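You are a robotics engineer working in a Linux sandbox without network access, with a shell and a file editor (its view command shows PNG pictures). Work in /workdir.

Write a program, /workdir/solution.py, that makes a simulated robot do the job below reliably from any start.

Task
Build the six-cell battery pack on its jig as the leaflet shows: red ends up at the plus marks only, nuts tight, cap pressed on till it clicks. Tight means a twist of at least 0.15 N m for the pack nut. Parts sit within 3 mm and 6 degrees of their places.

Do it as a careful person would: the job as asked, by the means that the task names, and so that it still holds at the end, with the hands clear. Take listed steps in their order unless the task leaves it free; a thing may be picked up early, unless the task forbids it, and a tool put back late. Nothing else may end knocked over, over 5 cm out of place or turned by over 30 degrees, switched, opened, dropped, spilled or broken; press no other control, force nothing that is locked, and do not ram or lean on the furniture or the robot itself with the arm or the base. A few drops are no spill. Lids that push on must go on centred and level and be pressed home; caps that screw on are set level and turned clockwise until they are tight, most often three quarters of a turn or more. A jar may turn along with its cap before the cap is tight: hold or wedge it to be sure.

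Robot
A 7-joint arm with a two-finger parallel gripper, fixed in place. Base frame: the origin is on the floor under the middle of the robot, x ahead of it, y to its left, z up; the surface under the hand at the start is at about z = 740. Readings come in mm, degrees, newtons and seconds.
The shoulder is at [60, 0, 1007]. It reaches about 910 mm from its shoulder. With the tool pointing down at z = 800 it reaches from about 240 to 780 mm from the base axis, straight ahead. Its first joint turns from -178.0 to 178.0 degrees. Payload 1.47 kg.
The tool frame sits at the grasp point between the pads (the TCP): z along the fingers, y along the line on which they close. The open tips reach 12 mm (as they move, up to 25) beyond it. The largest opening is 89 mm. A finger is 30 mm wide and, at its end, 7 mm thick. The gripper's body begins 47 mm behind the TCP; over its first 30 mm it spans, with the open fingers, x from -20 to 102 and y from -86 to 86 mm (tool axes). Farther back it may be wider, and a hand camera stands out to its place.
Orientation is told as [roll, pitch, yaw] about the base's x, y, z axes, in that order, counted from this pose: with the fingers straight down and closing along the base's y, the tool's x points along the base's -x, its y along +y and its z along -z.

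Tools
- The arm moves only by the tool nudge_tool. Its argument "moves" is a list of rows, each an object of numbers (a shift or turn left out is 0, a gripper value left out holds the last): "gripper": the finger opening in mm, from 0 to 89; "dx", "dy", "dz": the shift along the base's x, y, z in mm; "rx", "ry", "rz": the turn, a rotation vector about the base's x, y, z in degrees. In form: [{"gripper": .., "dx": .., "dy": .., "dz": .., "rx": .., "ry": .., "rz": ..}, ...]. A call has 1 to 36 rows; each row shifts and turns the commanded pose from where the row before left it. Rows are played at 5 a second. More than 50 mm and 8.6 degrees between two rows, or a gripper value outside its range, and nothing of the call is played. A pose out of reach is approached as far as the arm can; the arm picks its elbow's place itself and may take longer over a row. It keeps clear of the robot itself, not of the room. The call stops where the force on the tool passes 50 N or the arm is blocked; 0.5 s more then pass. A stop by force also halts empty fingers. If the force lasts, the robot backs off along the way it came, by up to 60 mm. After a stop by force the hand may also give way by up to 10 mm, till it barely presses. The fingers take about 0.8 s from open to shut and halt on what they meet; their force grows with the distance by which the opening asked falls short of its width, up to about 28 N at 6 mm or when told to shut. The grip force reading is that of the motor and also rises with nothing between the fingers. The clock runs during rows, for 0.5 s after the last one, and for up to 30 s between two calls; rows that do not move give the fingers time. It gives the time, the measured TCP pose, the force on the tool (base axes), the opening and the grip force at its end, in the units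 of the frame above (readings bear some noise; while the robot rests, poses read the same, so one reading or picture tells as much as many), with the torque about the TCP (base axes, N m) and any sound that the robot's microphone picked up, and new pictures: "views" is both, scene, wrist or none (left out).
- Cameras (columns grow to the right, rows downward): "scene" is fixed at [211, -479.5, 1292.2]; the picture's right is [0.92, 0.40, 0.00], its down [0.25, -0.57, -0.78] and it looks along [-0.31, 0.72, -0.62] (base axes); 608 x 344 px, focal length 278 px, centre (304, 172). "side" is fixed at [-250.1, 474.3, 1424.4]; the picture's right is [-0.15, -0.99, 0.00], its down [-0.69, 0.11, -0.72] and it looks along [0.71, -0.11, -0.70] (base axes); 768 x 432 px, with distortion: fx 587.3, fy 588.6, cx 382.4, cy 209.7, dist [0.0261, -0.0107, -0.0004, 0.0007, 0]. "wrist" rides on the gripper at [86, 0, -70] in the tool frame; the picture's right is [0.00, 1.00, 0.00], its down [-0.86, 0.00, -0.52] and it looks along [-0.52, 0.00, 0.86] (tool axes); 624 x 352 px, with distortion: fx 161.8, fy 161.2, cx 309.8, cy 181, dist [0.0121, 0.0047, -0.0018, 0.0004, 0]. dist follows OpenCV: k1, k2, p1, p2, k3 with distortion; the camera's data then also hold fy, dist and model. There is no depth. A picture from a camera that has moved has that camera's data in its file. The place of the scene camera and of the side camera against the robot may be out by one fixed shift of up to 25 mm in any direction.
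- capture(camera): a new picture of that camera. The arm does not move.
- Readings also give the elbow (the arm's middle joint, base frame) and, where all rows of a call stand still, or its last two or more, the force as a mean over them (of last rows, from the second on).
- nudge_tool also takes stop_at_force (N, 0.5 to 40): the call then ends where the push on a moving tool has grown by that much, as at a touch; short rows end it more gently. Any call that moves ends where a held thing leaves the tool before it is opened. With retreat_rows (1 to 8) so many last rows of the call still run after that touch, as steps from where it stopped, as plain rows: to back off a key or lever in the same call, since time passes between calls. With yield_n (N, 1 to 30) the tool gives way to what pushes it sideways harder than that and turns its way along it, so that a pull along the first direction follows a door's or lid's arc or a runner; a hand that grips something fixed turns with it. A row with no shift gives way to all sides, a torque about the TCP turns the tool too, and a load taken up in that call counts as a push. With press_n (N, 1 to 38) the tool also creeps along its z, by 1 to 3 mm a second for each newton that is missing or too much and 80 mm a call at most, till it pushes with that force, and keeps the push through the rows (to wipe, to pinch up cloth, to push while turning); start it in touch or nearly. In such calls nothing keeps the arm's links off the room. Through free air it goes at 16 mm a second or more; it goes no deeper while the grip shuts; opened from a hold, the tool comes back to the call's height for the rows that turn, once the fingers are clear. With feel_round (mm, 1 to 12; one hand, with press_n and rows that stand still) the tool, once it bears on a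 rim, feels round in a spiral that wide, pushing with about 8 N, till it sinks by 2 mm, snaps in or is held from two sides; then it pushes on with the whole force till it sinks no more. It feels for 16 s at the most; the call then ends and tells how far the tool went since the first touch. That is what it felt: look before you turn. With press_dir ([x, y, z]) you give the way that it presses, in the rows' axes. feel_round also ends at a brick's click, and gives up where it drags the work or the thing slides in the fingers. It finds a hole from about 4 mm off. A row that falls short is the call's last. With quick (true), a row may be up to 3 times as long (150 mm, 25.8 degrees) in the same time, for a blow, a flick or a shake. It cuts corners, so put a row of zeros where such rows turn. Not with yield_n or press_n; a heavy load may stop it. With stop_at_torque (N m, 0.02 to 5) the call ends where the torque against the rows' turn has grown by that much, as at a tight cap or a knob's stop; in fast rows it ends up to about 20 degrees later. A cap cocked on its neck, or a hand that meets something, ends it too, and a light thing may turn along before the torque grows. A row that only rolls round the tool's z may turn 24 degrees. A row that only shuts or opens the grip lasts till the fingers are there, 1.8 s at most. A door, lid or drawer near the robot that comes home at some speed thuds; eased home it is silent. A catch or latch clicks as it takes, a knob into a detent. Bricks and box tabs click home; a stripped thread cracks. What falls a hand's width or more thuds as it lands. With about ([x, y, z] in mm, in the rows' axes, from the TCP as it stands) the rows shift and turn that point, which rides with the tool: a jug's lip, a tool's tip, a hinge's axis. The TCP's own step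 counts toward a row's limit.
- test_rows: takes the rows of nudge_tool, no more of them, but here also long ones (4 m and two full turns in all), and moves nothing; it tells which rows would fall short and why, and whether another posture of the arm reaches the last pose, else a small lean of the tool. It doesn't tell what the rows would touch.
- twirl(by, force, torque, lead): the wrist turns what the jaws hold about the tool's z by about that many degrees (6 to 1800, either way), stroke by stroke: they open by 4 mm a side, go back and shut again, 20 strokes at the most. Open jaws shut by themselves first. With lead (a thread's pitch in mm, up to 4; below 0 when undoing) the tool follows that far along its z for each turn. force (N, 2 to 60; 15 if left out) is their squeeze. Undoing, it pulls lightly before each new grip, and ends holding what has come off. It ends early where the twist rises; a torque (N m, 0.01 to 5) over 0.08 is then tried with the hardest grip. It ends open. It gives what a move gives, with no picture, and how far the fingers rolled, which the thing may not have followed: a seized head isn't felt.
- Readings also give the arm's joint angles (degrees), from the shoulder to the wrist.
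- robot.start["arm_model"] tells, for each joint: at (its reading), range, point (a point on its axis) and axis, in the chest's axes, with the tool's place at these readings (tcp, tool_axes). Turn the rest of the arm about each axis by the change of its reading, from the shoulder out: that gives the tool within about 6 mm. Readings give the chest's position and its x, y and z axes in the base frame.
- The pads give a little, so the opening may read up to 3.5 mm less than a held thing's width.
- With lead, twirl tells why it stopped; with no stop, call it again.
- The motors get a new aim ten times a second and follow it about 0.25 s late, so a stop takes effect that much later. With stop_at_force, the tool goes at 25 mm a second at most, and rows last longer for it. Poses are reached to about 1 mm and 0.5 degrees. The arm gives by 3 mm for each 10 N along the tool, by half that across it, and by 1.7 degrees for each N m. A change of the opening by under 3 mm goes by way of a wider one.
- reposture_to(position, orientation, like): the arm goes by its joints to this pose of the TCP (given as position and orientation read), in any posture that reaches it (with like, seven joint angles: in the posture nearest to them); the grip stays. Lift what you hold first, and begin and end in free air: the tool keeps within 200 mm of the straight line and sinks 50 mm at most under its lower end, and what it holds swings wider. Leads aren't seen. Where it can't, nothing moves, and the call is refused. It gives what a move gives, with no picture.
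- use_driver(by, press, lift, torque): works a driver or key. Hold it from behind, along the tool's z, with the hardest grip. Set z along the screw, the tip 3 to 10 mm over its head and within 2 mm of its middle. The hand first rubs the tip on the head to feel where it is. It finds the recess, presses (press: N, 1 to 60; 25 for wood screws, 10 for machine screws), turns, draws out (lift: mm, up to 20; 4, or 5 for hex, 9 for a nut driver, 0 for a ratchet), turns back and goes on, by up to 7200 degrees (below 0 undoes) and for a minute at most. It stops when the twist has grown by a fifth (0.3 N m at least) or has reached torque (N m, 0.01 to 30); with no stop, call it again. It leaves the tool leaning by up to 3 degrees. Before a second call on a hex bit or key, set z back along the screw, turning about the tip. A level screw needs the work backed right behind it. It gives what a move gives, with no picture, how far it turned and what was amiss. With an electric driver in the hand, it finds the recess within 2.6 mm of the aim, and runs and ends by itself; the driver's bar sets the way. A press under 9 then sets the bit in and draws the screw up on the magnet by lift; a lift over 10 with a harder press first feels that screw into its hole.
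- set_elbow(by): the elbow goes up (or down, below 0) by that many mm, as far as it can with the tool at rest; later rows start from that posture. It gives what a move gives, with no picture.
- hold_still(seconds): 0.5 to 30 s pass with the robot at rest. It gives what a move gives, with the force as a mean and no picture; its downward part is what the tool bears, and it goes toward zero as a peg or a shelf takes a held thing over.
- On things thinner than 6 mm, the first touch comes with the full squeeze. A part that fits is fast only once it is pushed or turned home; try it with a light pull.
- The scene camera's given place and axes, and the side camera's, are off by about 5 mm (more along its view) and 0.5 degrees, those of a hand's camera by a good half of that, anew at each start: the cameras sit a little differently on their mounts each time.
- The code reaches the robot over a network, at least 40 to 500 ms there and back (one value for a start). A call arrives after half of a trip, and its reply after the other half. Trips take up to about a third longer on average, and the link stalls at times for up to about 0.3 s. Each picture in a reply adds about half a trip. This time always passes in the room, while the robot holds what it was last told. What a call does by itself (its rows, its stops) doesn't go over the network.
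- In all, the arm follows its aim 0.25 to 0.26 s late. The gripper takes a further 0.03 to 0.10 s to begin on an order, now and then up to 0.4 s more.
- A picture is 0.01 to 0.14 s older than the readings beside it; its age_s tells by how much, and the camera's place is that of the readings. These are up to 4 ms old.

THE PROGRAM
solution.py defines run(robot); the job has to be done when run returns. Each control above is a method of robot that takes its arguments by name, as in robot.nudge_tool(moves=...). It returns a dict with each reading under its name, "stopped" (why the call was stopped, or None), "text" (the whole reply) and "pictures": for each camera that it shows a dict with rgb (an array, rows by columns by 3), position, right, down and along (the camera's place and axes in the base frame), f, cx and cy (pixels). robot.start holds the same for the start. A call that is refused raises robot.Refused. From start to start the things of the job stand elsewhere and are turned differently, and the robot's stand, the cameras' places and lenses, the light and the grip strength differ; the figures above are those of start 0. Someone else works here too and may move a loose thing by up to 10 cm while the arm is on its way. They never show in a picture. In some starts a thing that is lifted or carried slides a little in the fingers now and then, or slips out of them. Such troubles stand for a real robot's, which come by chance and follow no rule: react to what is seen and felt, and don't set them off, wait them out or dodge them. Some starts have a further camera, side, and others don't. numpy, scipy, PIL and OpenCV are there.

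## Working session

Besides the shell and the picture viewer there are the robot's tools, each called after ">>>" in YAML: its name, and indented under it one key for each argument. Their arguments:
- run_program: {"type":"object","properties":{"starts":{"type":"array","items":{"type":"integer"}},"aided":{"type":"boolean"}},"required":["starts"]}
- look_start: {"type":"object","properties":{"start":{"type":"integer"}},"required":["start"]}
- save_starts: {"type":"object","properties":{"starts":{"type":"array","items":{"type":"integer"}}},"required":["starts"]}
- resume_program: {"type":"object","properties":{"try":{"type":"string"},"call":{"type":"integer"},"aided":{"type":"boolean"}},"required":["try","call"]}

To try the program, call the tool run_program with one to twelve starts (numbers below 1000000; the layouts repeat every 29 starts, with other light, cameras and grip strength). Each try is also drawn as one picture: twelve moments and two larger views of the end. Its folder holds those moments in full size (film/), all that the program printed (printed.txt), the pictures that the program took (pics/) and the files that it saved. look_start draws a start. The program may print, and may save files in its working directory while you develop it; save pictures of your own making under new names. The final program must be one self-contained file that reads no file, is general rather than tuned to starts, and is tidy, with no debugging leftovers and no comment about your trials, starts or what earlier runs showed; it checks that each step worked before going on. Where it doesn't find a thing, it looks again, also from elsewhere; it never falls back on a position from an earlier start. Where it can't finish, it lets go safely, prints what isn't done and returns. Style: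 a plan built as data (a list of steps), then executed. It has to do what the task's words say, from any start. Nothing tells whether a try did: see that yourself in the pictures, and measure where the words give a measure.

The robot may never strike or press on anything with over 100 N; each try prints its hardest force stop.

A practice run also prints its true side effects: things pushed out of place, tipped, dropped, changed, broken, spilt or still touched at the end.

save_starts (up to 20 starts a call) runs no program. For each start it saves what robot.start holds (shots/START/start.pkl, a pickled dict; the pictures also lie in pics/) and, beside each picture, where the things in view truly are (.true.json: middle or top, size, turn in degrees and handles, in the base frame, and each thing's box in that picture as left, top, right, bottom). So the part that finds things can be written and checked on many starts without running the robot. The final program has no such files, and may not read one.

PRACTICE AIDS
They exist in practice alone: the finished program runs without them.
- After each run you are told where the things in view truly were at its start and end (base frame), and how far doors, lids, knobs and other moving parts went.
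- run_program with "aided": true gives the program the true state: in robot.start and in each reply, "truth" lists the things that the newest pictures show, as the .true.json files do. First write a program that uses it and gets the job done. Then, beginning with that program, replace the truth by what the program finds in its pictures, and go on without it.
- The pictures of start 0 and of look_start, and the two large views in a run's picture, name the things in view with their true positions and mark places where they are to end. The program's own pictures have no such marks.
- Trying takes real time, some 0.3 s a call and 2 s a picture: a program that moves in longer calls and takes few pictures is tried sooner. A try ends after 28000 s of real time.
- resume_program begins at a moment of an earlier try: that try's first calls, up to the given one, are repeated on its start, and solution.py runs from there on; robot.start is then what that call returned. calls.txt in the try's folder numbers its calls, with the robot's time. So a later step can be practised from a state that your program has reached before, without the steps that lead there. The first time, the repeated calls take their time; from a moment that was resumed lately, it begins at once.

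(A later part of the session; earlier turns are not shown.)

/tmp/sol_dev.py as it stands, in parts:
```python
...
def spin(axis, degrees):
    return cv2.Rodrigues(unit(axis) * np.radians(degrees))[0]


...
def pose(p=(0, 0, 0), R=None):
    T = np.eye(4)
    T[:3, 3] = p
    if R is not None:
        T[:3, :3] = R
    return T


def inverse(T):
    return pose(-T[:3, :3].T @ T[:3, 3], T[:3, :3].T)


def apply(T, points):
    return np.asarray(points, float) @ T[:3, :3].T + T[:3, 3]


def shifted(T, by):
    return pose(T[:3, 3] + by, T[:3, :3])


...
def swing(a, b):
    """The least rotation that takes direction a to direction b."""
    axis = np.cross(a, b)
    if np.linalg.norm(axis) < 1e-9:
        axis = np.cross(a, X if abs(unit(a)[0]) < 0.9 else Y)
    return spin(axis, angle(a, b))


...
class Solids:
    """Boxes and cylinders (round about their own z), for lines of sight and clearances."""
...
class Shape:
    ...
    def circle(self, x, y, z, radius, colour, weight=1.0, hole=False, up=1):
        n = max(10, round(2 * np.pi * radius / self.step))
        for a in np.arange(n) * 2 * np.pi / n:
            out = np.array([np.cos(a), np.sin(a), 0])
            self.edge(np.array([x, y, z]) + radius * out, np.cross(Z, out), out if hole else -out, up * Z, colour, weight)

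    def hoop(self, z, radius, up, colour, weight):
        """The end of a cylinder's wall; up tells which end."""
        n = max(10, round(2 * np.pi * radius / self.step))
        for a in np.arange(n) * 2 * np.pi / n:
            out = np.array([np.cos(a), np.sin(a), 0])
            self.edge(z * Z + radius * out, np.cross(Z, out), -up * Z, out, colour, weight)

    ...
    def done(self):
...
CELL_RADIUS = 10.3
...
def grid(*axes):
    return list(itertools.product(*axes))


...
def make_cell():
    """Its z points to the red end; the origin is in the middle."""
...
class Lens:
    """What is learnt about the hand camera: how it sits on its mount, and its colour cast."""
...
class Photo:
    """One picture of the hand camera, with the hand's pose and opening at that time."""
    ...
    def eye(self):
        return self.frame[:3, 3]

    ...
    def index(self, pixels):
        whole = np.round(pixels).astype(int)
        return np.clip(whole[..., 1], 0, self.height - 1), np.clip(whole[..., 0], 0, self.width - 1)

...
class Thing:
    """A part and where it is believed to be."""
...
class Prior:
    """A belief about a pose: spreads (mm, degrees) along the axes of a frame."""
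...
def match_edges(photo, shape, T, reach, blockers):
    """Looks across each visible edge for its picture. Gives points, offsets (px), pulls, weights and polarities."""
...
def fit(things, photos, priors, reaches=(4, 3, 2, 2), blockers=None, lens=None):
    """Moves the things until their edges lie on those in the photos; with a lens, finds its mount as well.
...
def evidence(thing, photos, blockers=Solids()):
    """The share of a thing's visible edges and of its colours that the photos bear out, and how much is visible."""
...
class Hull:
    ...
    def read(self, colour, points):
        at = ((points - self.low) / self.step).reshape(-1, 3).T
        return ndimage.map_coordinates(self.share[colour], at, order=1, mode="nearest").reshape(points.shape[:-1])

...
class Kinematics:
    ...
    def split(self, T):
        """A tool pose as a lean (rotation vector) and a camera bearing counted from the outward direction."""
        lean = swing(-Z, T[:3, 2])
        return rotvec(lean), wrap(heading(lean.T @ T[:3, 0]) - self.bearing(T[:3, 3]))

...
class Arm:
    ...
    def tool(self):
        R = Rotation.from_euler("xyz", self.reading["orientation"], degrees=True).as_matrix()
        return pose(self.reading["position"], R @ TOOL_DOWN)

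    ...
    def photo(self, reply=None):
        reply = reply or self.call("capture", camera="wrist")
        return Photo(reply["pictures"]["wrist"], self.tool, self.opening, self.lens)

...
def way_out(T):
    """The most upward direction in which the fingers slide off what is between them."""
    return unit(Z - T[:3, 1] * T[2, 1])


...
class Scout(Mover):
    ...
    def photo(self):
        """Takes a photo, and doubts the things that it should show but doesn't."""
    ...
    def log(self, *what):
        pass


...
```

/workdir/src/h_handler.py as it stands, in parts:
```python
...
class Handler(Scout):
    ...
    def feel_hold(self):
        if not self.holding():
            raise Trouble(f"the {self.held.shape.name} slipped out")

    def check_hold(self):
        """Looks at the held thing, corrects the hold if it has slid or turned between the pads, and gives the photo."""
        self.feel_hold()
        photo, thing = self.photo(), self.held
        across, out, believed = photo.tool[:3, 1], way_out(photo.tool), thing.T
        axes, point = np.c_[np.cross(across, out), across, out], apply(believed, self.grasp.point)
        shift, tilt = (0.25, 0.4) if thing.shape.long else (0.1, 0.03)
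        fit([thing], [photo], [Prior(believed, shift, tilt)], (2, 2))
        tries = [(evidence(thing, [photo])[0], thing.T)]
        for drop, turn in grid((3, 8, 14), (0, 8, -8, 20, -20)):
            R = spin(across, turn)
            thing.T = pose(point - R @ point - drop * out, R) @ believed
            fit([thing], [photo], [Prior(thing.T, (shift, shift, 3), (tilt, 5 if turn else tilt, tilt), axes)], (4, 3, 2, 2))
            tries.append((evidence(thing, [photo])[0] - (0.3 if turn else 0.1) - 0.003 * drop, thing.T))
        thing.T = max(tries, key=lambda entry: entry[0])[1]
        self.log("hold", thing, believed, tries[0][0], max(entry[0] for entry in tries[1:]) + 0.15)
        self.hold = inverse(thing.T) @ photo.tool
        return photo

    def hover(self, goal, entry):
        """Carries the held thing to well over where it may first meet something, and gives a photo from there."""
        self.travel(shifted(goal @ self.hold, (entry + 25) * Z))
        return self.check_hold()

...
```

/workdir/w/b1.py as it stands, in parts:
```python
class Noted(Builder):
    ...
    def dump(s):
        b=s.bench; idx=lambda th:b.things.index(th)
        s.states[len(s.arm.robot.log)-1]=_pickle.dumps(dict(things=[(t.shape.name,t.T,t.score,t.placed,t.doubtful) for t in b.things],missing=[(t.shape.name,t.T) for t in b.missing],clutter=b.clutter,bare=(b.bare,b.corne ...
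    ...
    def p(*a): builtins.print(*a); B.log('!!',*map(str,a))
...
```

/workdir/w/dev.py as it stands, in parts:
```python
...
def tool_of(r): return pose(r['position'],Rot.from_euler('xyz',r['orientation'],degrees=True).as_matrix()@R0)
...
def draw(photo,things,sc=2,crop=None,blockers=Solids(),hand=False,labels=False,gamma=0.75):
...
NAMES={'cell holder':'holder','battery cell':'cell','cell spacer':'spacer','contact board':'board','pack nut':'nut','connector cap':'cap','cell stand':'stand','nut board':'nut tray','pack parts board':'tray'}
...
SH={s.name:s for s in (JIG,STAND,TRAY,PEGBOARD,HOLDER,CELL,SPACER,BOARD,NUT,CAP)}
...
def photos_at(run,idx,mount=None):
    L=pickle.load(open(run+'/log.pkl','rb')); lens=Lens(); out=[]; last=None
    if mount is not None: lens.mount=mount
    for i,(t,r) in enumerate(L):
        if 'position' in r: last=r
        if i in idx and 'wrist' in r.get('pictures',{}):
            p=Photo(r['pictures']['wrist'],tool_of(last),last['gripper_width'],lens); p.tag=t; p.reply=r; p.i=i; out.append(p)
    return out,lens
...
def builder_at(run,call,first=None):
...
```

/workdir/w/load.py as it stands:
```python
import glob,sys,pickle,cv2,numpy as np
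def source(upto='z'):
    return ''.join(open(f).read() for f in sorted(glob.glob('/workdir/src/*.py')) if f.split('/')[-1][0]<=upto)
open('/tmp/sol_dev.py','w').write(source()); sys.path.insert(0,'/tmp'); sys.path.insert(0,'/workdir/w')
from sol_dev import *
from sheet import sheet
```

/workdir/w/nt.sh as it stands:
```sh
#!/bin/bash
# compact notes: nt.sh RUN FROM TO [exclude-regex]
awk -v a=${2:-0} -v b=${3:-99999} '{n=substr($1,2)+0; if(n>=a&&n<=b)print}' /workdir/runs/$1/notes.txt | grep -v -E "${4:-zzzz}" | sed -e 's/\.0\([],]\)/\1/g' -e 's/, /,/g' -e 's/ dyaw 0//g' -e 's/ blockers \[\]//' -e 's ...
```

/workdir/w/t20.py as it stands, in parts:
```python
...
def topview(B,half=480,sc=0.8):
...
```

View /workdir/w/a.png

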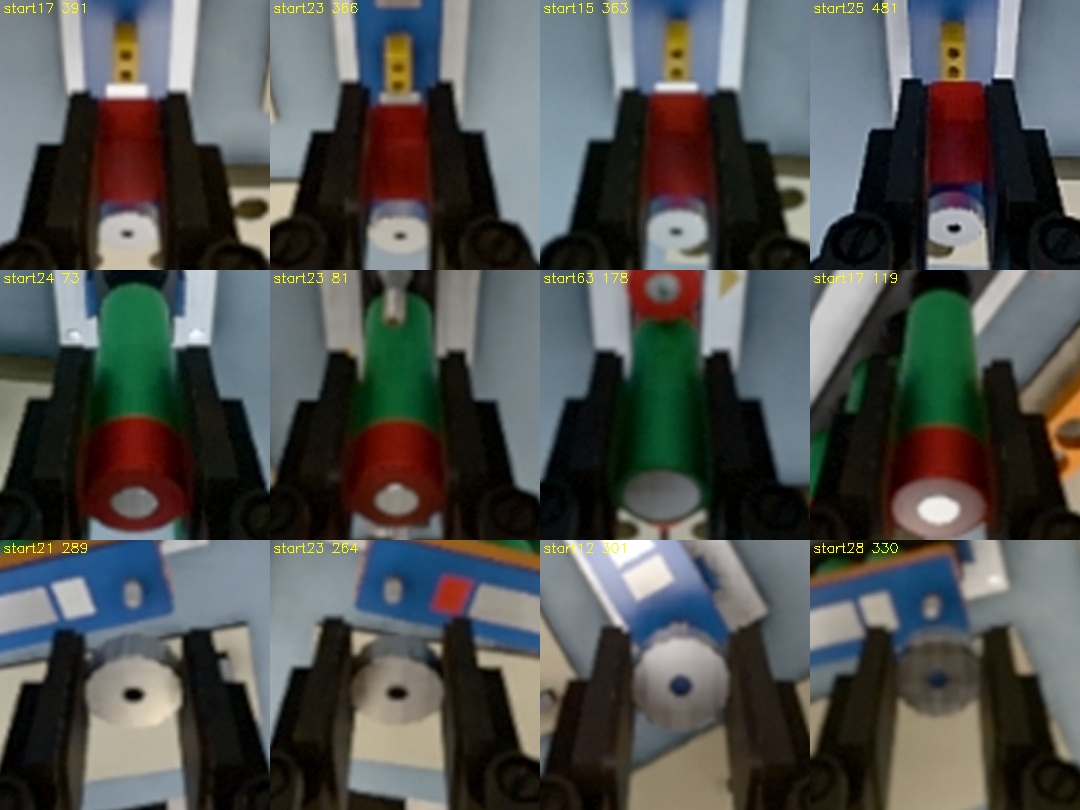

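```bash
cd /workdir/w; cat > holds.py <<'EOF'
"""collects held-thing photos with the believed hold (rebuilt from the notes) -> holds.pkl"""
from dev import *
import re,os,glob,sys
out=[]
for run in sorted(sum((glob.glob('../runs/%s_*'%n) for n in sys.argv[1:]),[])):
    L=pickle.load(open(run+'/log.pkl','rb')); S=pickle.load(open(run+'/states.pkl','rb'))
    mount=pickle.loads(S[max(S)])['mount']; name=grip=None
    for l in open(run+'/notes.txt'):
        i=int(l.split()[0][1:])
        if ' examine ' in l: name=l.split()[3]; ex=l
        if ' move cost' in l: mv=l
        if ' gripped ' in l: grip=i; first=True
        if ' hold ' in l and first:
            first=False
            P,_=photos_at(run,[i],mount); p=P[0]
            cand=[t for j in range(grip-8,grip+1) for t in L[j][1].get('truth',[]) if NAMES.get(t['name'])==name]
            Tg=tool_of(L[grip-1][1])
            if not cand: continue
            t0=min(cand[::-1],key=lambda t:np.linalg.norm(np.array(t['centre'])-Tg[:3,3]))
            c1=[t for t in L[i][1].get('truth',[]) if NAMES.get(t['name'])==name]
            t1=min(c1,key=lambda t:np.linalg.norm(np.array(t['centre'])-p.tool[:3,3])) if c1 else None
            out.append(dict(run=os.path.basename(run),i=i,name=name,Tg=Tg,t0=t0,t1=t1,tool=p.tool,pic=p.reply['pictures']['wrist'],opening=p.opening,mount=mount,line=l,mv=mv))
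pickle.dump(out,open('holds.pkl','wb')); print(len(out))
for o in out:
    if o['t1']:
        a=apply(inverse(o['Tg']),o['t0']['centre']); b=apply(inverse(o['tool']),o['t1']['centre'])
        if abs(b[2]-a[2])>2 or abs(b[0]-a[0])>2: print(o['run'],o['i'],o['name'],a.round(1),b.round(1),o['t0']['tilt'],o['t1']['tilt'],o['line'].split('hold')[1][:50])
EOF
python3 holds.py 022 023 024 025 026 029 030
```

```text
409
023_start26 277 board [ 0.1 -0.1 25.8] [ 0.5 -0.4 29.7] 0 0  0.61>0.72 d [-0.7, -0.1, 3.2] r [-0.0, 0.1, -0.1]
023_start5 92 holder [ 5.4  1.4 -7.6] [ -9.9 -36.3  46.5] 0 88  0.04>0.13 d [1.1, 0.2, 8.2] r [0.1, -21.1, 0.4] w
024_start5 51 holder [  1.9 -80.8  25. ] [-14.3 -79.1  36.9] 88 1  0.20>0.20 d [-0.5, -0.2, -0.2] r [-0.1, 0.1, 0.2]
025_start34 265 cell [ 3.9  0.3 31.2] [ 3.9  0.3 33.3] 90 177  0.62>0.64 d [6.1, 0.0, 5.1] r [-0.0, 0.0, 0.0] w 
026_start1 209 spacer [ 0.8 -0.6 20.2] [ 1.   0.2 23.6] 0 0  0.31>0.72 d [1.2, 0.1, 4.0] r [0.0, -0.1, -0.1] w
026_start10 63 nut [-125.9  -40.     5.8] [-80.8 -51.5  61.1] 0 0  0.76>0.66 d [0.3, -0.3, -0.1] r [0.0, -0.1, -0.1]
026_start9 96 holder [-13.5 -82.   22. ] [ -9.6 -80.   39.2] 69 7  0.11>0.02 d [0.1, -0.1, -0.1] r [-0.1, -0.0, -0.0
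026_start9 150 holder [ -5.5 -79.7  25.4] [-21.7 -80.1  37.1] 90 7  0.25>0.08 d [0.2, 0.1, 0.0] r [-0.0, 0.1, -0.2] w
```

```bash
cd /workdir/w; python3 - <<'EOF'
import pickle,re,numpy as np
H=pickle.load(open('holds.pkl','rb'))
for o in H:
    l=o['line']; m=re.search(r'hold ([\d.-]+)>([\d.-]+) d \[(.*?)\] r \[(.*?)\] w ([\d.]+) truth (.*)',l)
    r=[float(x) for x in m[4].split(',')]
    t=re.search(r'tilt (\d+)/(\d+)',l)
    if abs(r[1])>2 or (t and abs(int(t[1])-int(t[2]))>2): print(o['run'],o['i'],o['name'],m[1],m[2],m[3],'r',r[1],m[6],re.search(r'tilt \S+',o['mv'])[0],'t0',o['t0']['tilt'])
EOF
grep -h "!!" ../runs/02[2-9]_*/notes.txt ../runs/030*/notes.txt | grep -v "is built" | sed -e 's/^#[0-9]* t[0-9]* !! //' -e 's/[0-9]\+/N/g' | cut -c1-130 | sort | uniq -c | sort -rn | head -30
```

```text
023_start14 345 cell 0.30 0.32 0.5, -0.2, 0.8 r 3.4 d[-0.8  0.1 -0.3] dyaw 0 tilt 177/179 tilt 0>0 t0 179
023_start19 86 cell 0.41 0.42 -0.4, -0.4, -0.5 r 2.6 d[ 0.9 -1.2  0.2] dyaw 0 tilt 2/0 tilt 0>0 t0 0
023_start19 277 nut 0.61 0.61 0.3, 0.3, 0.3 r -0.1 d[-0.3 -0.7 -0.5] dyaw 0 tilt 0/5 tilt 14>0 t0 15
023_start19 350 nut 0.69 0.69 -0.3, 0.2, -0.2 r 0.1 d[1.2 0.3 0.2] dyaw 0 tilt 0/3 tilt 13>0 t0 14
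023_start19 415 cap 0.50 0.52 0.2, 0.0, -1.2 r -4.1 d[-0.3 -0.1  1.7] dyaw -0 tilt 4/1 tilt 0>0 t0 0
023_start26 166 cell 0.64 0.64 -0.6, -0.1, -0.8 r 2.7 d[0.7 0.2 1.2] dyaw 0 tilt 3/0 tilt 12>12 t0 0
023_start26 303 nut 0.75 0.75 0.0, -0.1, 0.0 r -0.0 d[-0.2  0.2  0.1] dyaw 0 tilt 0/5 tilt 17>12 t0 1
023_start5 92 holder 0.04 0.13 1.1, 0.2, 8.2 r -21.1 FALSE tilt 12>12 t0 0
024_start5 166 cell 0.48 0.51 -2.6, -0.1, 1.0 r -4.4 d[-3.3  1.6 -0.5] dyaw 0 tilt 5/1 tilt 0>0 t0 1
024_start5 189 cell 0.14 0.19 0.6, 0.1, -0.1 r 9.5 d[-3.2  3.2  1.4] dyaw 0 tilt 170/180 tilt 0>0 t0 180
024_start5 241 cell 0.21 0.30 1.5, -0.0, -1.9 r 6.8 d[ 3.4 -3.3  2.3] dyaw 0 tilt 173/180 tilt 0>0 t0 180
024_start5 412 nut 0.45 0.50 -0.7, 0.1, -1.0 r -2.1 d[0.7 0.6 1.6] dyaw 0 tilt 2/6 tilt 17>12 t0 0
025_start34 265 cell 0.62 0.64 6.1, 0.0, 5.1 r 0.0 d[ 1.9 -1.4 -8.1] dyaw 0 tilt 180/177 tilt 40>50 t0 90
025_start34 333 nut 0.28 0.55 0.5, -0.0, -2.2 r 0.0 d[0.9 0.5 1.2] dyaw 0 tilt 0/5 tilt 17>12 t0 0
025_start34 685 nut 0.34 0.34 -0.8, -0.0, -0.2 r 2.6 d[-0.6  0.3 -0.1] dyaw 0 tilt 177/180 tilt 0>0 t0 180
026_start10 301 nut 0.37 0.33 -0.0, 0.0, -0.0 r 0.0 d[-0.3  0.1  0.4] dyaw 0 tilt 0/5 tilt 5>0 t0 1
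026_start2 258 nut 0.43 0.37 -0.0, 0.0, -0.0 r 0.0 d[ 0.3  0.5 -0. ] dyaw 0 tilt 0/5 tilt 14>0 t0 17
026_start2 296 nut 0.41 0.15 -0.0, 0.0, -0.0 r 0.0 d[ 0.8  0.2 -0.1] dyaw 0 tilt 0/6 tilt 6>0 t0 0
029_start12 301 nut 0.22 0.50 1.2, 0.0, -2.7 r 8.1 d[0.3 0.4 2.6] dyaw 0 tilt 8/5 tilt 27>25 t0 53
029_start15 261 nut 0.59 0.51 -0.0, -0.0, -0.0 r -0.0 d[-0.2 -0.7  0.2] dyaw 0 tilt 0/3 tilt 13>0 t0 16
029_start17 119 cell 0.30 0.31 0.1, -0.0, 9.8 r -8.3 d[-2.6  0.7 -8.6] dyaw 0 tilt 8/0 tilt 0>0 t0 0
029_start17 315 nut 0.47 0.55 0.7, -0.0, -1.5 r -0.0 d[0.7 0.9 1.5] dyaw 0 tilt 0/4 tilt 29>25 t0 1
029_start17 391 cap 0.21 0.27 0.8, 0.0, 3.9 r -26.5 d[ 1.  -0.8 -4. ] dyaw -180 tilt 26/0 tilt 0>0 t0 0
029_start18 295 nut 0.53 0.42 0.0, -0.0, 0.0 r -0.0 d[-0.  -0.4 -0. ] dyaw 0 tilt 0/3 tilt 6>12 t0 19
030_start22 288 nut 0.52 0.53 0.2, 0.0, -1.0 r -0.0 d[0.3 0.6 0.5] dyaw 0 tilt 0/5 tilt 38>12 t0 32
030_start23 299 nut 0.40 0.30 -0.0, 0.0, -0.0 r 0.0 d[0.2 0.5 0.8] dyaw 0 tilt 0/3 tilt 74>25 t0 47
030_start23 366 cap 0.09 0.30 1.1, -0.0, 2.0 r -29.0 d[-1.1  1.  -2.8] dyaw -0 tilt 29/0 tilt 0>0 t0 0
030_start24 253 nut 0.60 0.48 -0.0, -0.0, -0.0 r -0.0 d[ 0.  -0.6 -0.4] dyaw 0 tilt 0/4 tilt 4>0 t0 2
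030_start25 430 cap 0.10 0.56 0.1, -0.0, -1.2 r -10.9 d[ 0.3 -0.3  1.4] dyaw 0 tilt 79/90 tilt 0>0 t0 90
030_start28 330 nut 0.20 0.27 1.3, 0.0, -3.1 r 3.7 d[ 2.  -0.8  3.6] dyaw 0 tilt 4/5 tilt 35>12 t0 52
030_start63 281 nut 0.37 0.32 -0.0, -0.0, -0.0 r 0.0 d[1.7 0.2 0.6] dyaw 0 tilt 0/4 tilt 16>12 t0 1
      6 Trying to put in cell N with its red end up: the fingers met something on the way to the cell.
      5 Freeing the hand: a move ended early: the pose is out of reach.
      4 Trying to put on the spacer: the spacer can't be gripped where it lies.
      4 Trying to put on the second nut: the nut can't be gripped where it lies.
      3 Not done: put on the second nut; tighten the second nut; tighten the first nut; make sure that the second nut is still tight; pres
      2 Trying to tighten the second nut: the nut doesn't get tight.
      2 Trying to put the holder in the jig: a move ended early: the pose is out of reach.
      2 Trying to put on the spacer: the spacer doesn't sit in its place.
      2 Trying to put on the second nut: the nut wasn't found.
      2 Trying to put on the second nut: the fingers shut to N mm, which isn't the nut.
      2 Trying to put on the second nut: no way was found to take the nut.
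      2 Trying to put on the second nut: a move ended early: stopped in row N: the held thing left the tool; the commanded pose is now the
      2 Trying to put in cell N with its red end down: a move ended early: stopped in row N: the held thing left the tool; the commanded p
      2 Trying to press on the cap: the cap didn't click.
      2 Freeing the hand: there is no place for the cap.
      2 Freeing the hand: the hand can't draw back: the pose is out of reach.
      1 the nut wasn't found
      1 Trying to put the holder in the jig: the holder slipped out.
      1 Trying to put the holder in the jig: the holder met something where it was to be set down.
      1 Trying to put the holder in the jig: the holder can't be gripped where it lies.
      1 Trying to put the holder in the jig: a move ended early: stopped in row N: the held thing left the tool; the commanded pose is now
      1 Trying to put on the spacer: a move ended early: the pose is out of reach.
      1 Trying to put on the second nut: a move ended early: the pose is out of reach.
      1 Trying to put on the second nut: a move ended early: stopped in row N: the force on the tool passed its limit at N N (the readings
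      1 Trying to put on the first nut: the nut doesn't sit in its place.
      1 Trying to put on the first nut: a move ended early: stopped in row N: the held thing left the tool; the commanded pose is now the 
      1 Trying to put on the contact board: the fingers met something on the way to the board.
      1 Trying to put on the contact board: the board doesn't sit in its place.
      1 Trying to put in cell N with its red end up: a move ended early: the pose is out of reach.
      1 Trying to put in cell N with its red end up: a move ended early: stopped in row N: the held thing left the tool; the commanded pos
```

```bash
cd /workdir/w; cat > t23.py <<'EOF'
from dev import *
H=pickle.load(open('holds.pkl','rb'))
def get(o):
    lens=Lens(); lens.mount=o['mount']; p=Photo(o['pic'],o['tool'],o['opening'],lens); sh=SH[o['name']]; t=o['t1']
    R=spin(Z,t['yaw'])@(spin(X,180) if t['tilt']>90 else np.eye(3))
    if not sh.round: R=swing(R[:,1]*np.sign(R[:,1]@p.tool[:3,1]),p.tool[:3,1])@R
    c=np.array(t['centre'],float); c-=p.tool[:3,1]*(p.tool[:3,1]@(c-p.tool[:3,3]))
    return p,Thing(sh,pose(c-R@sh.middle,R))
if __name__=='__main__':
    items=[('029_start17',391),('030_start23',366),('030_start24',73),('030_start23',81),('030_start63',178),('029_start17',119),('029_start21',289),('030_start23',264)]
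    ims=[]
    for run,i in items:
        o=[o for o in H if o['run']==run and o['i']==i][0]; p,th=get(o)
        im=draw(p,[th],4,(apply(p.tool,(0,0,20)),42),hand=True)
        f=match_edges(p,th.shape,th.T,2.5,Solids()); print(run,i,np.round(evidence(th,[p]),2),apply(inverse(p.tool),th.middle).round(1))
        ims.append(im)
    cv2.imwrite('a.png',np.vstack([np.hstack(ims[k:k+4]) for k in (0,4)]))
EOF
python3 t23.py
```

```text
029_start17 391 [ 0.41  0.94 15.  ] [-0.5  0.  20.1]
030_start23 366 [ 0.33  0.94 16.  ] [-5.6  0.  19.7]
030_start24 73 [ 0.33  0.98 27.08] [-0.2  0.  26.7]
030_start23 81 [ 0.4   0.87 26.  ] [-0.8  0.  26.5]
030_start63 178 [ 0.15  0.82 24.18] [-0.8  0.  26.6]
029_start17 119 [ 0.39  0.59 27.22] [ 0.1  0.  28.4]
029_start21 289 [ 0.26  0.2  43.4 ] [ 0.2 -0.  23.6]
030_start23 264 [ 0.55  0.5  40.91] [-0.9  0.  19.4]
```

View /workdir/w/a.png

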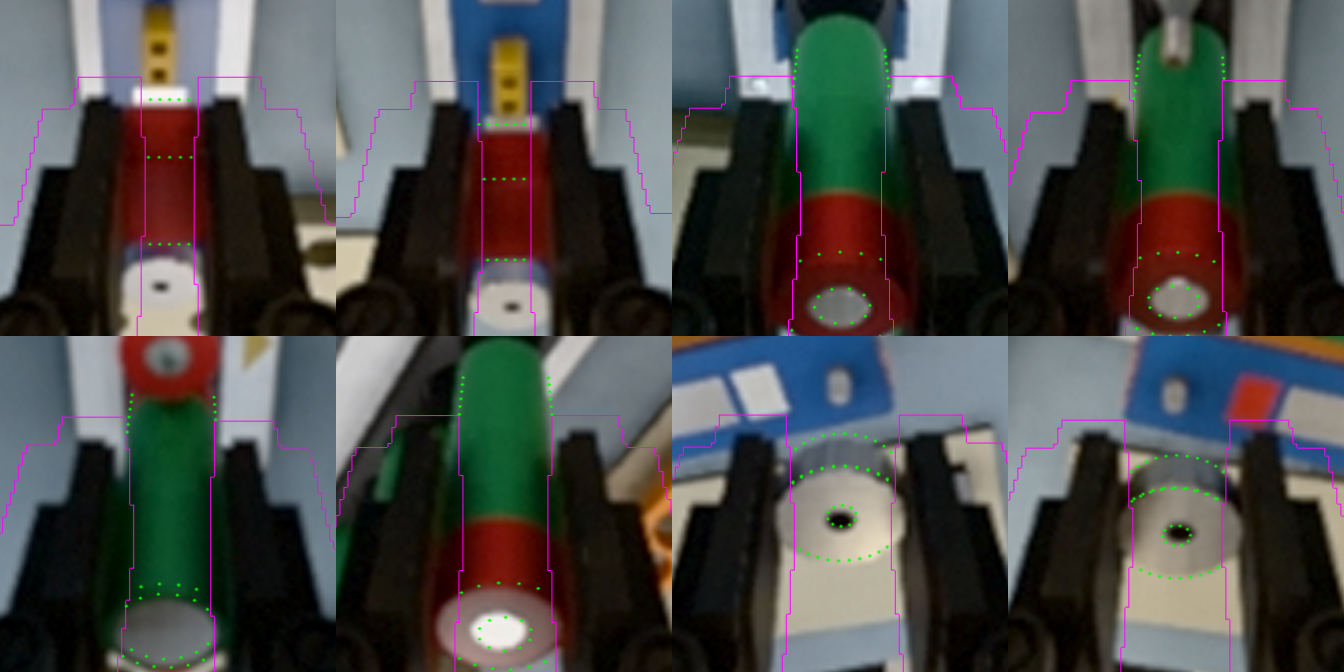

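```bash
cd /workdir/w; cat > t24.py <<'EOF'
from t23 import *
import sys,copy
def cell2(w):
    s=make_cell(); s.rods=[tuple(r) for r in s.rods]
    s.hoop(21,CELL_RADIUS,1,'green',w); s.hoop(34,CELL_RADIUS,1,'red',w); s.hoop(-35,CELL_RADIUS,-1,'green',w)
    return s.done()
def old(thing,photo):
    across,out,believed=photo.tool[:3,1],way_out(photo.tool),thing.T; axes=np.c_[np.cross(across,out),across,out]; point=thing.middle
    shift,tilt=(0.25,0.4) if thing.shape.long else (0.1,0.03)
    fit([thing],[photo],[Prior(believed,shift,tilt)],(2,2)); tries=[(evidence(thing,[photo])[0],thing.T)]
    for drop in (3,8,14):
        thing.T=shifted(believed,-drop*out)
        fit([thing],[photo],[Prior(thing.T,(shift,shift,3),tilt,axes)],(4,3,2,2)); tries.append((evidence(thing,[photo])[0]-0.1-0.003*drop,thing.T))
    return max(tries,key=lambda e:e[0])
def new(thing,photo,pen=0.015,sx=0.5):
    across,out,believed=photo.tool[:3,1],way_out(photo.tool),thing.T; axes=np.c_[np.cross(across,out),across,out]
    shift,tilt=(0.25,0.4) if thing.shape.long else (0.1,0.03); tries=[]
    for drop in (0,3,6,10,14):
        thing.T=shifted(believed,-drop*out)
        fit([thing],[photo],[Prior(thing.T,(shift,shift,1.5),tilt,axes)],(3,2,2))
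        slide=(believed[:3,3]-thing.T[:3,3])@out
        e,c,_=evidence(thing,[photo])
        tries.append((e+0.2*c-pen*abs(slide),thing.T))
    return max(tries,key=lambda e:e[0])
rng=np.random.default_rng(0)
data=[get(o) for o in H if o['t1'] and (o['t1']['tilt']<3 or o['t1']['tilt']>177) and o['name'] in sys.argv[1:]]
C2=cell2(1.0)
for name in sys.argv[1:]:
  D=[d for d in data if d[1].shape.name==name][:90]
  for vn,f,sh in (('old',old,None),('new',new,None))+((('new+hoops',new,C2),) if name=='cell' else ()):
    o=[]
    for s in (0,4,8):
        rng=np.random.default_rng(1); E=[];S=[]
        for p,th in D:
            t=Thing(sh or th.shape,shifted(th.T,s*Z+p.tool[:3,0]*rng.normal(0,0.4)+Z*rng.normal(0,0.5)))
            sc,T=f(t,p); E.append((T[:3,3]-th.T[:3,3])@Z); S.append(sc)
        E=np.array(E); o.append('s%d med %.1f rms %.1f >3: %d sc %.2f'%(s,np.median(E),np.sqrt((E**2).mean()),(abs(E)>3).sum(),np.median(S)))
    print(name,len(D),vn,' | '.join(o))
EOF
time python3 t24.py cell cap nut
```

```text
cell 90 old s0 med 0.1 rms 2.5 >3: 5 sc 0.44 | s4 med 0.8 rms 2.0 >3: 20 sc 0.40 | s8 med 0.7 rms 2.0 >3: 6 sc 0.38
cell 90 new s0 med 0.6 rms 0.8 >3: 0 sc 0.68 | s4 med 0.8 rms 1.3 >3: 6 sc 0.65 | s8 med 1.2 rms 2.4 >3: 16 sc 0.56
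cell 90 new+hoops s0 med 0.7 rms 0.8 >3: 0 sc 0.65 | s4 med 1.0 rms 2.0 >3: 21 sc 0.63 | s8 med 1.5 rms 2.3 >3: 22 sc 0.56
cap 31 old s0 med 0.9 rms 1.4 >3: 1 sc 0.46 | s4 med 0.9 rms 1.5 >3: 2 sc 0.45 | s8 med 0.9 rms 2.0 >3: 1 sc 0.45
cap 31 new s0 med 0.5 rms 1.3 >3: 1 sc 0.73 | s4 med 1.0 rms 1.6 >3: 1 sc 0.71 | s8 med 1.1 rms 2.3 >3: 2 sc 0.64
nut 64 old s0 med 0.0 rms 2.3 >3: 6 sc 0.57 | s4 med 0.7 rms 1.2 >3: 1 sc 0.58 | s8 med 0.7 rms 1.5 >3: 1 sc 0.56
nut 64 new s0 med 0.6 rms 1.0 >3: 0 sc 0.72 | s4 med 0.7 rms 1.2 >3: 1 sc 0.69 | s8 med 0.7 rms 1.5 >3: 1 sc 0.63
real	0m51.219s
user	0m52.980s
sys	0m5.397s
```

```bash
cd /workdir/w; time python3 t24.py holder spacer board; cat ed.py
```

```text
holder 30 old s0 med 0.1 rms 0.6 >3: 0 sc 0.70 | s4 med 0.7 rms 1.3 >3: 2 sc 0.62 | s8 med 0.8 rms 2.3 >3: 2 sc 0.62
holder 30 new s0 med 0.5 rms 0.8 >3: 0 sc 0.90 | s4 med 0.8 rms 1.2 >3: 2 sc 0.86 | s8 med 0.8 rms 2.2 >3: 2 sc 0.80
spacer 32 old s0 med 0.4 rms 0.5 >3: 0 sc 0.82 | s4 med 0.8 rms 0.8 >3: 0 sc 0.74 | s8 med 0.7 rms 0.8 >3: 0 sc 0.73
spacer 32 new s0 med 0.7 rms 0.7 >3: 0 sc 1.03 | s4 med 0.7 rms 0.8 >3: 0 sc 0.99 | s8 med 0.7 rms 0.8 >3: 0 sc 0.93
board 33 old s0 med 0.1 rms 0.4 >3: 0 sc 0.83 | s4 med 0.6 rms 1.3 >3: 3 sc 0.74 | s8 med 0.7 rms 2.5 >3: 3 sc 0.74
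board 33 new s0 med 0.4 rms 0.9 >3: 0 sc 1.02 | s4 med 0.7 rms 1.2 >3: 1 sc 0.98 | s8 med 0.6 rms 2.4 >3: 3 sc 0.92
def edit(p,*pairs):
    p='/workdir/src/'+p; s=open(p).read()
    for a,b in pairs:
        assert s.count(a)==1,(p,a,s.count(a))
        s=s.replace(a,b)
    open(p,'w').write(s)
real	0m27.969s
user	0m28.525s
sys	0m2.075s
```

```bash
cd /workdir/w; python3 - <<'EOF'
from ed import edit
s=open('/workdir/src/h_handler.py').read()
a=s.index('    def check_hold'); b=s.index('    def hover')
new='''    def check_hold(self):
        """Looks at the held thing, corrects the hold if it has slid or turned between the pads, and gives the photo."""
        self.feel_hold()
        photo, thing = self.photo(), self.held
        across, out, believed = photo.tool[:3, 1], way_out(photo.tool), thing.T
        axes, point = np.c_[np.cross(across, out), across, out], apply(believed, self.grasp.point)
        shift, tilt, turns = (0.25, 0.4, (0, 8, -8, 20, -20)) if thing.shape.long else (0.1, 0.03, (0,))
        tries = []
        for drop, turn in grid((0, 3, 6, 10, 14), turns):
            R = spin(across, turn)
            thing.T = pose(point - R @ point - drop * out, R) @ believed
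            fit([thing], [photo], [Prior(thing.T, (shift, shift, 1.5), (tilt, 5 if turn else tilt, tilt), axes)], (3, 2, 2))
            edges, colours, _ = evidence(thing, [photo])
            slide = (point - apply(thing.T, self.grasp.point)) @ out
            tries.append((edges + 0.2 * colours - 0.012 * abs(slide) - 0.2 * bool(turn), thing.T))
        thing.T = max(tries, key=lambda entry: entry[0])[1]
        self.log("hold", thing, believed, tries[0][0], max(entry[0] for entry in tries[1:]) + 0.15)
        self.hold = inverse(thing.T) @ photo.tool
        return photo

'''
open('/workdir/src/h_handler.py','w').write(s[:a]+new+s[b:])
EOF
cat t20.py; ./nt.sh 026_start9 30 62
```

```text
from dev import *
import sys
def topview(B,half=480,sc=0.8):
    b=B.bench; c=b.jig.T[:2,3]; n=int(2*half*sc); im=np.zeros((n,n,3),np.uint8)
    gx,gy=np.meshgrid(np.arange(n),np.arange(n)); P=np.stack([c[0]+half-gy/sc,c[1]+half-gx/sc],-1)
    im[b.room(P)>0]=(70,50,40)
    px=lambda p:(int((c[1]+half-p[1])*sc),int((c[0]+half-p[0])*sc))
    for t in b.things:
        for p in apply(t.T,t.shape.skin): cv2.circle(im,px(p),0,(200,200,200))
    for p in b.clutter[np.argsort(b.clutter[:,2])]:
        col=cv2.applyColorMap(np.array([[np.clip((p[2]-740),0,255)]],np.uint8),cv2.COLORMAP_JET)[0,0]
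        cv2.circle(im,px(p),2,col.tolist(),-1)
    return im,px
if __name__=='__main__':
    B=builder_at('../runs/026_start11',152); im,px=topview(B)
    T=pose((478,192,824),spin(Z,-138)@TOOL_DOWN)
    for p in apply(T,HOUSING.skin(10)): 
        if p[2]<900: cv2.circle(im,px(p),1,(255,0,255),-1)
    P,lens=photos_at('../runs/026_start11',range(0,40)); print([(p.i,p.eye.round()) for p in P])
    ims=[cv2.resize(np.vstack([draw(p,[],1),draw(p,[],1,labels=True)]),None,fx=.545,fy=.545) for p in P[2:6]]
    side=np.vstack([np.hstack(ims[:2]),np.hstack(ims[2:4])])
    cv2.imwrite('o1.png',np.hstack([im,side[:768]]))
#33 t84 examine cell at [370,160,781]: 0.68/1.01 [370,160,781] d[1.4 0.5 1.1] tilt 180/180
#39 t95 examine holder at [544,-29,784]: 0.73/0.67 [545,-29,784] d[0.9 0.  0.7] dyaw -0 tilt 0/0
#39 t95 marks [nan,nan,nan,nan,nan,nan] [-0.07,-0.06,-0.05,-0.05,-0.04,-0.03]
#42 t106 marks [nan,nan,0.52,-0.01,0.51,-0.03] [-0.07,-0.06,-0.05,-0.05,-0.04,-0.03]
#42 t106 move cost 12.8 grasp 7.0 open 39 tilt 0>0 goal [426,-60,748]
#45 t115 standoff 0.71/190
#48 t120 gripped w 29.9 F [0.3,0,0.9]
#50 t124 !! a move ended early: stopped in row 7: the held thing left the tool
#55 t134 examine holder at [546,-28,785]: 
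```

```bash
cd /workdir/w; ./nt.sh 026_start9 55 70;  cat > t25.py <<'EOF'
from t20 import *
ims=[]
for run,c in (('025_start34',400),('026_start9',50),('029_start20',300)):
    B=builder_at('../runs/'+run,c); im,px=topview(B,480,0.5); cv2.circle(im,px((60,0)),5,(255,0,255),-1); ims.append(im)
cv2.imwrite('o1.png',np.hstack(ims))
EOF
python3 t25.py
```

```text
#55 t134 examine holder at [546,-28,785]: 
#69 t174 examine holder at [600,-26,769]: 0.58/0.52 [599,-26,770] d[ 0.3  0.1 -0. ] dyaw -0 tilt 68/69
```

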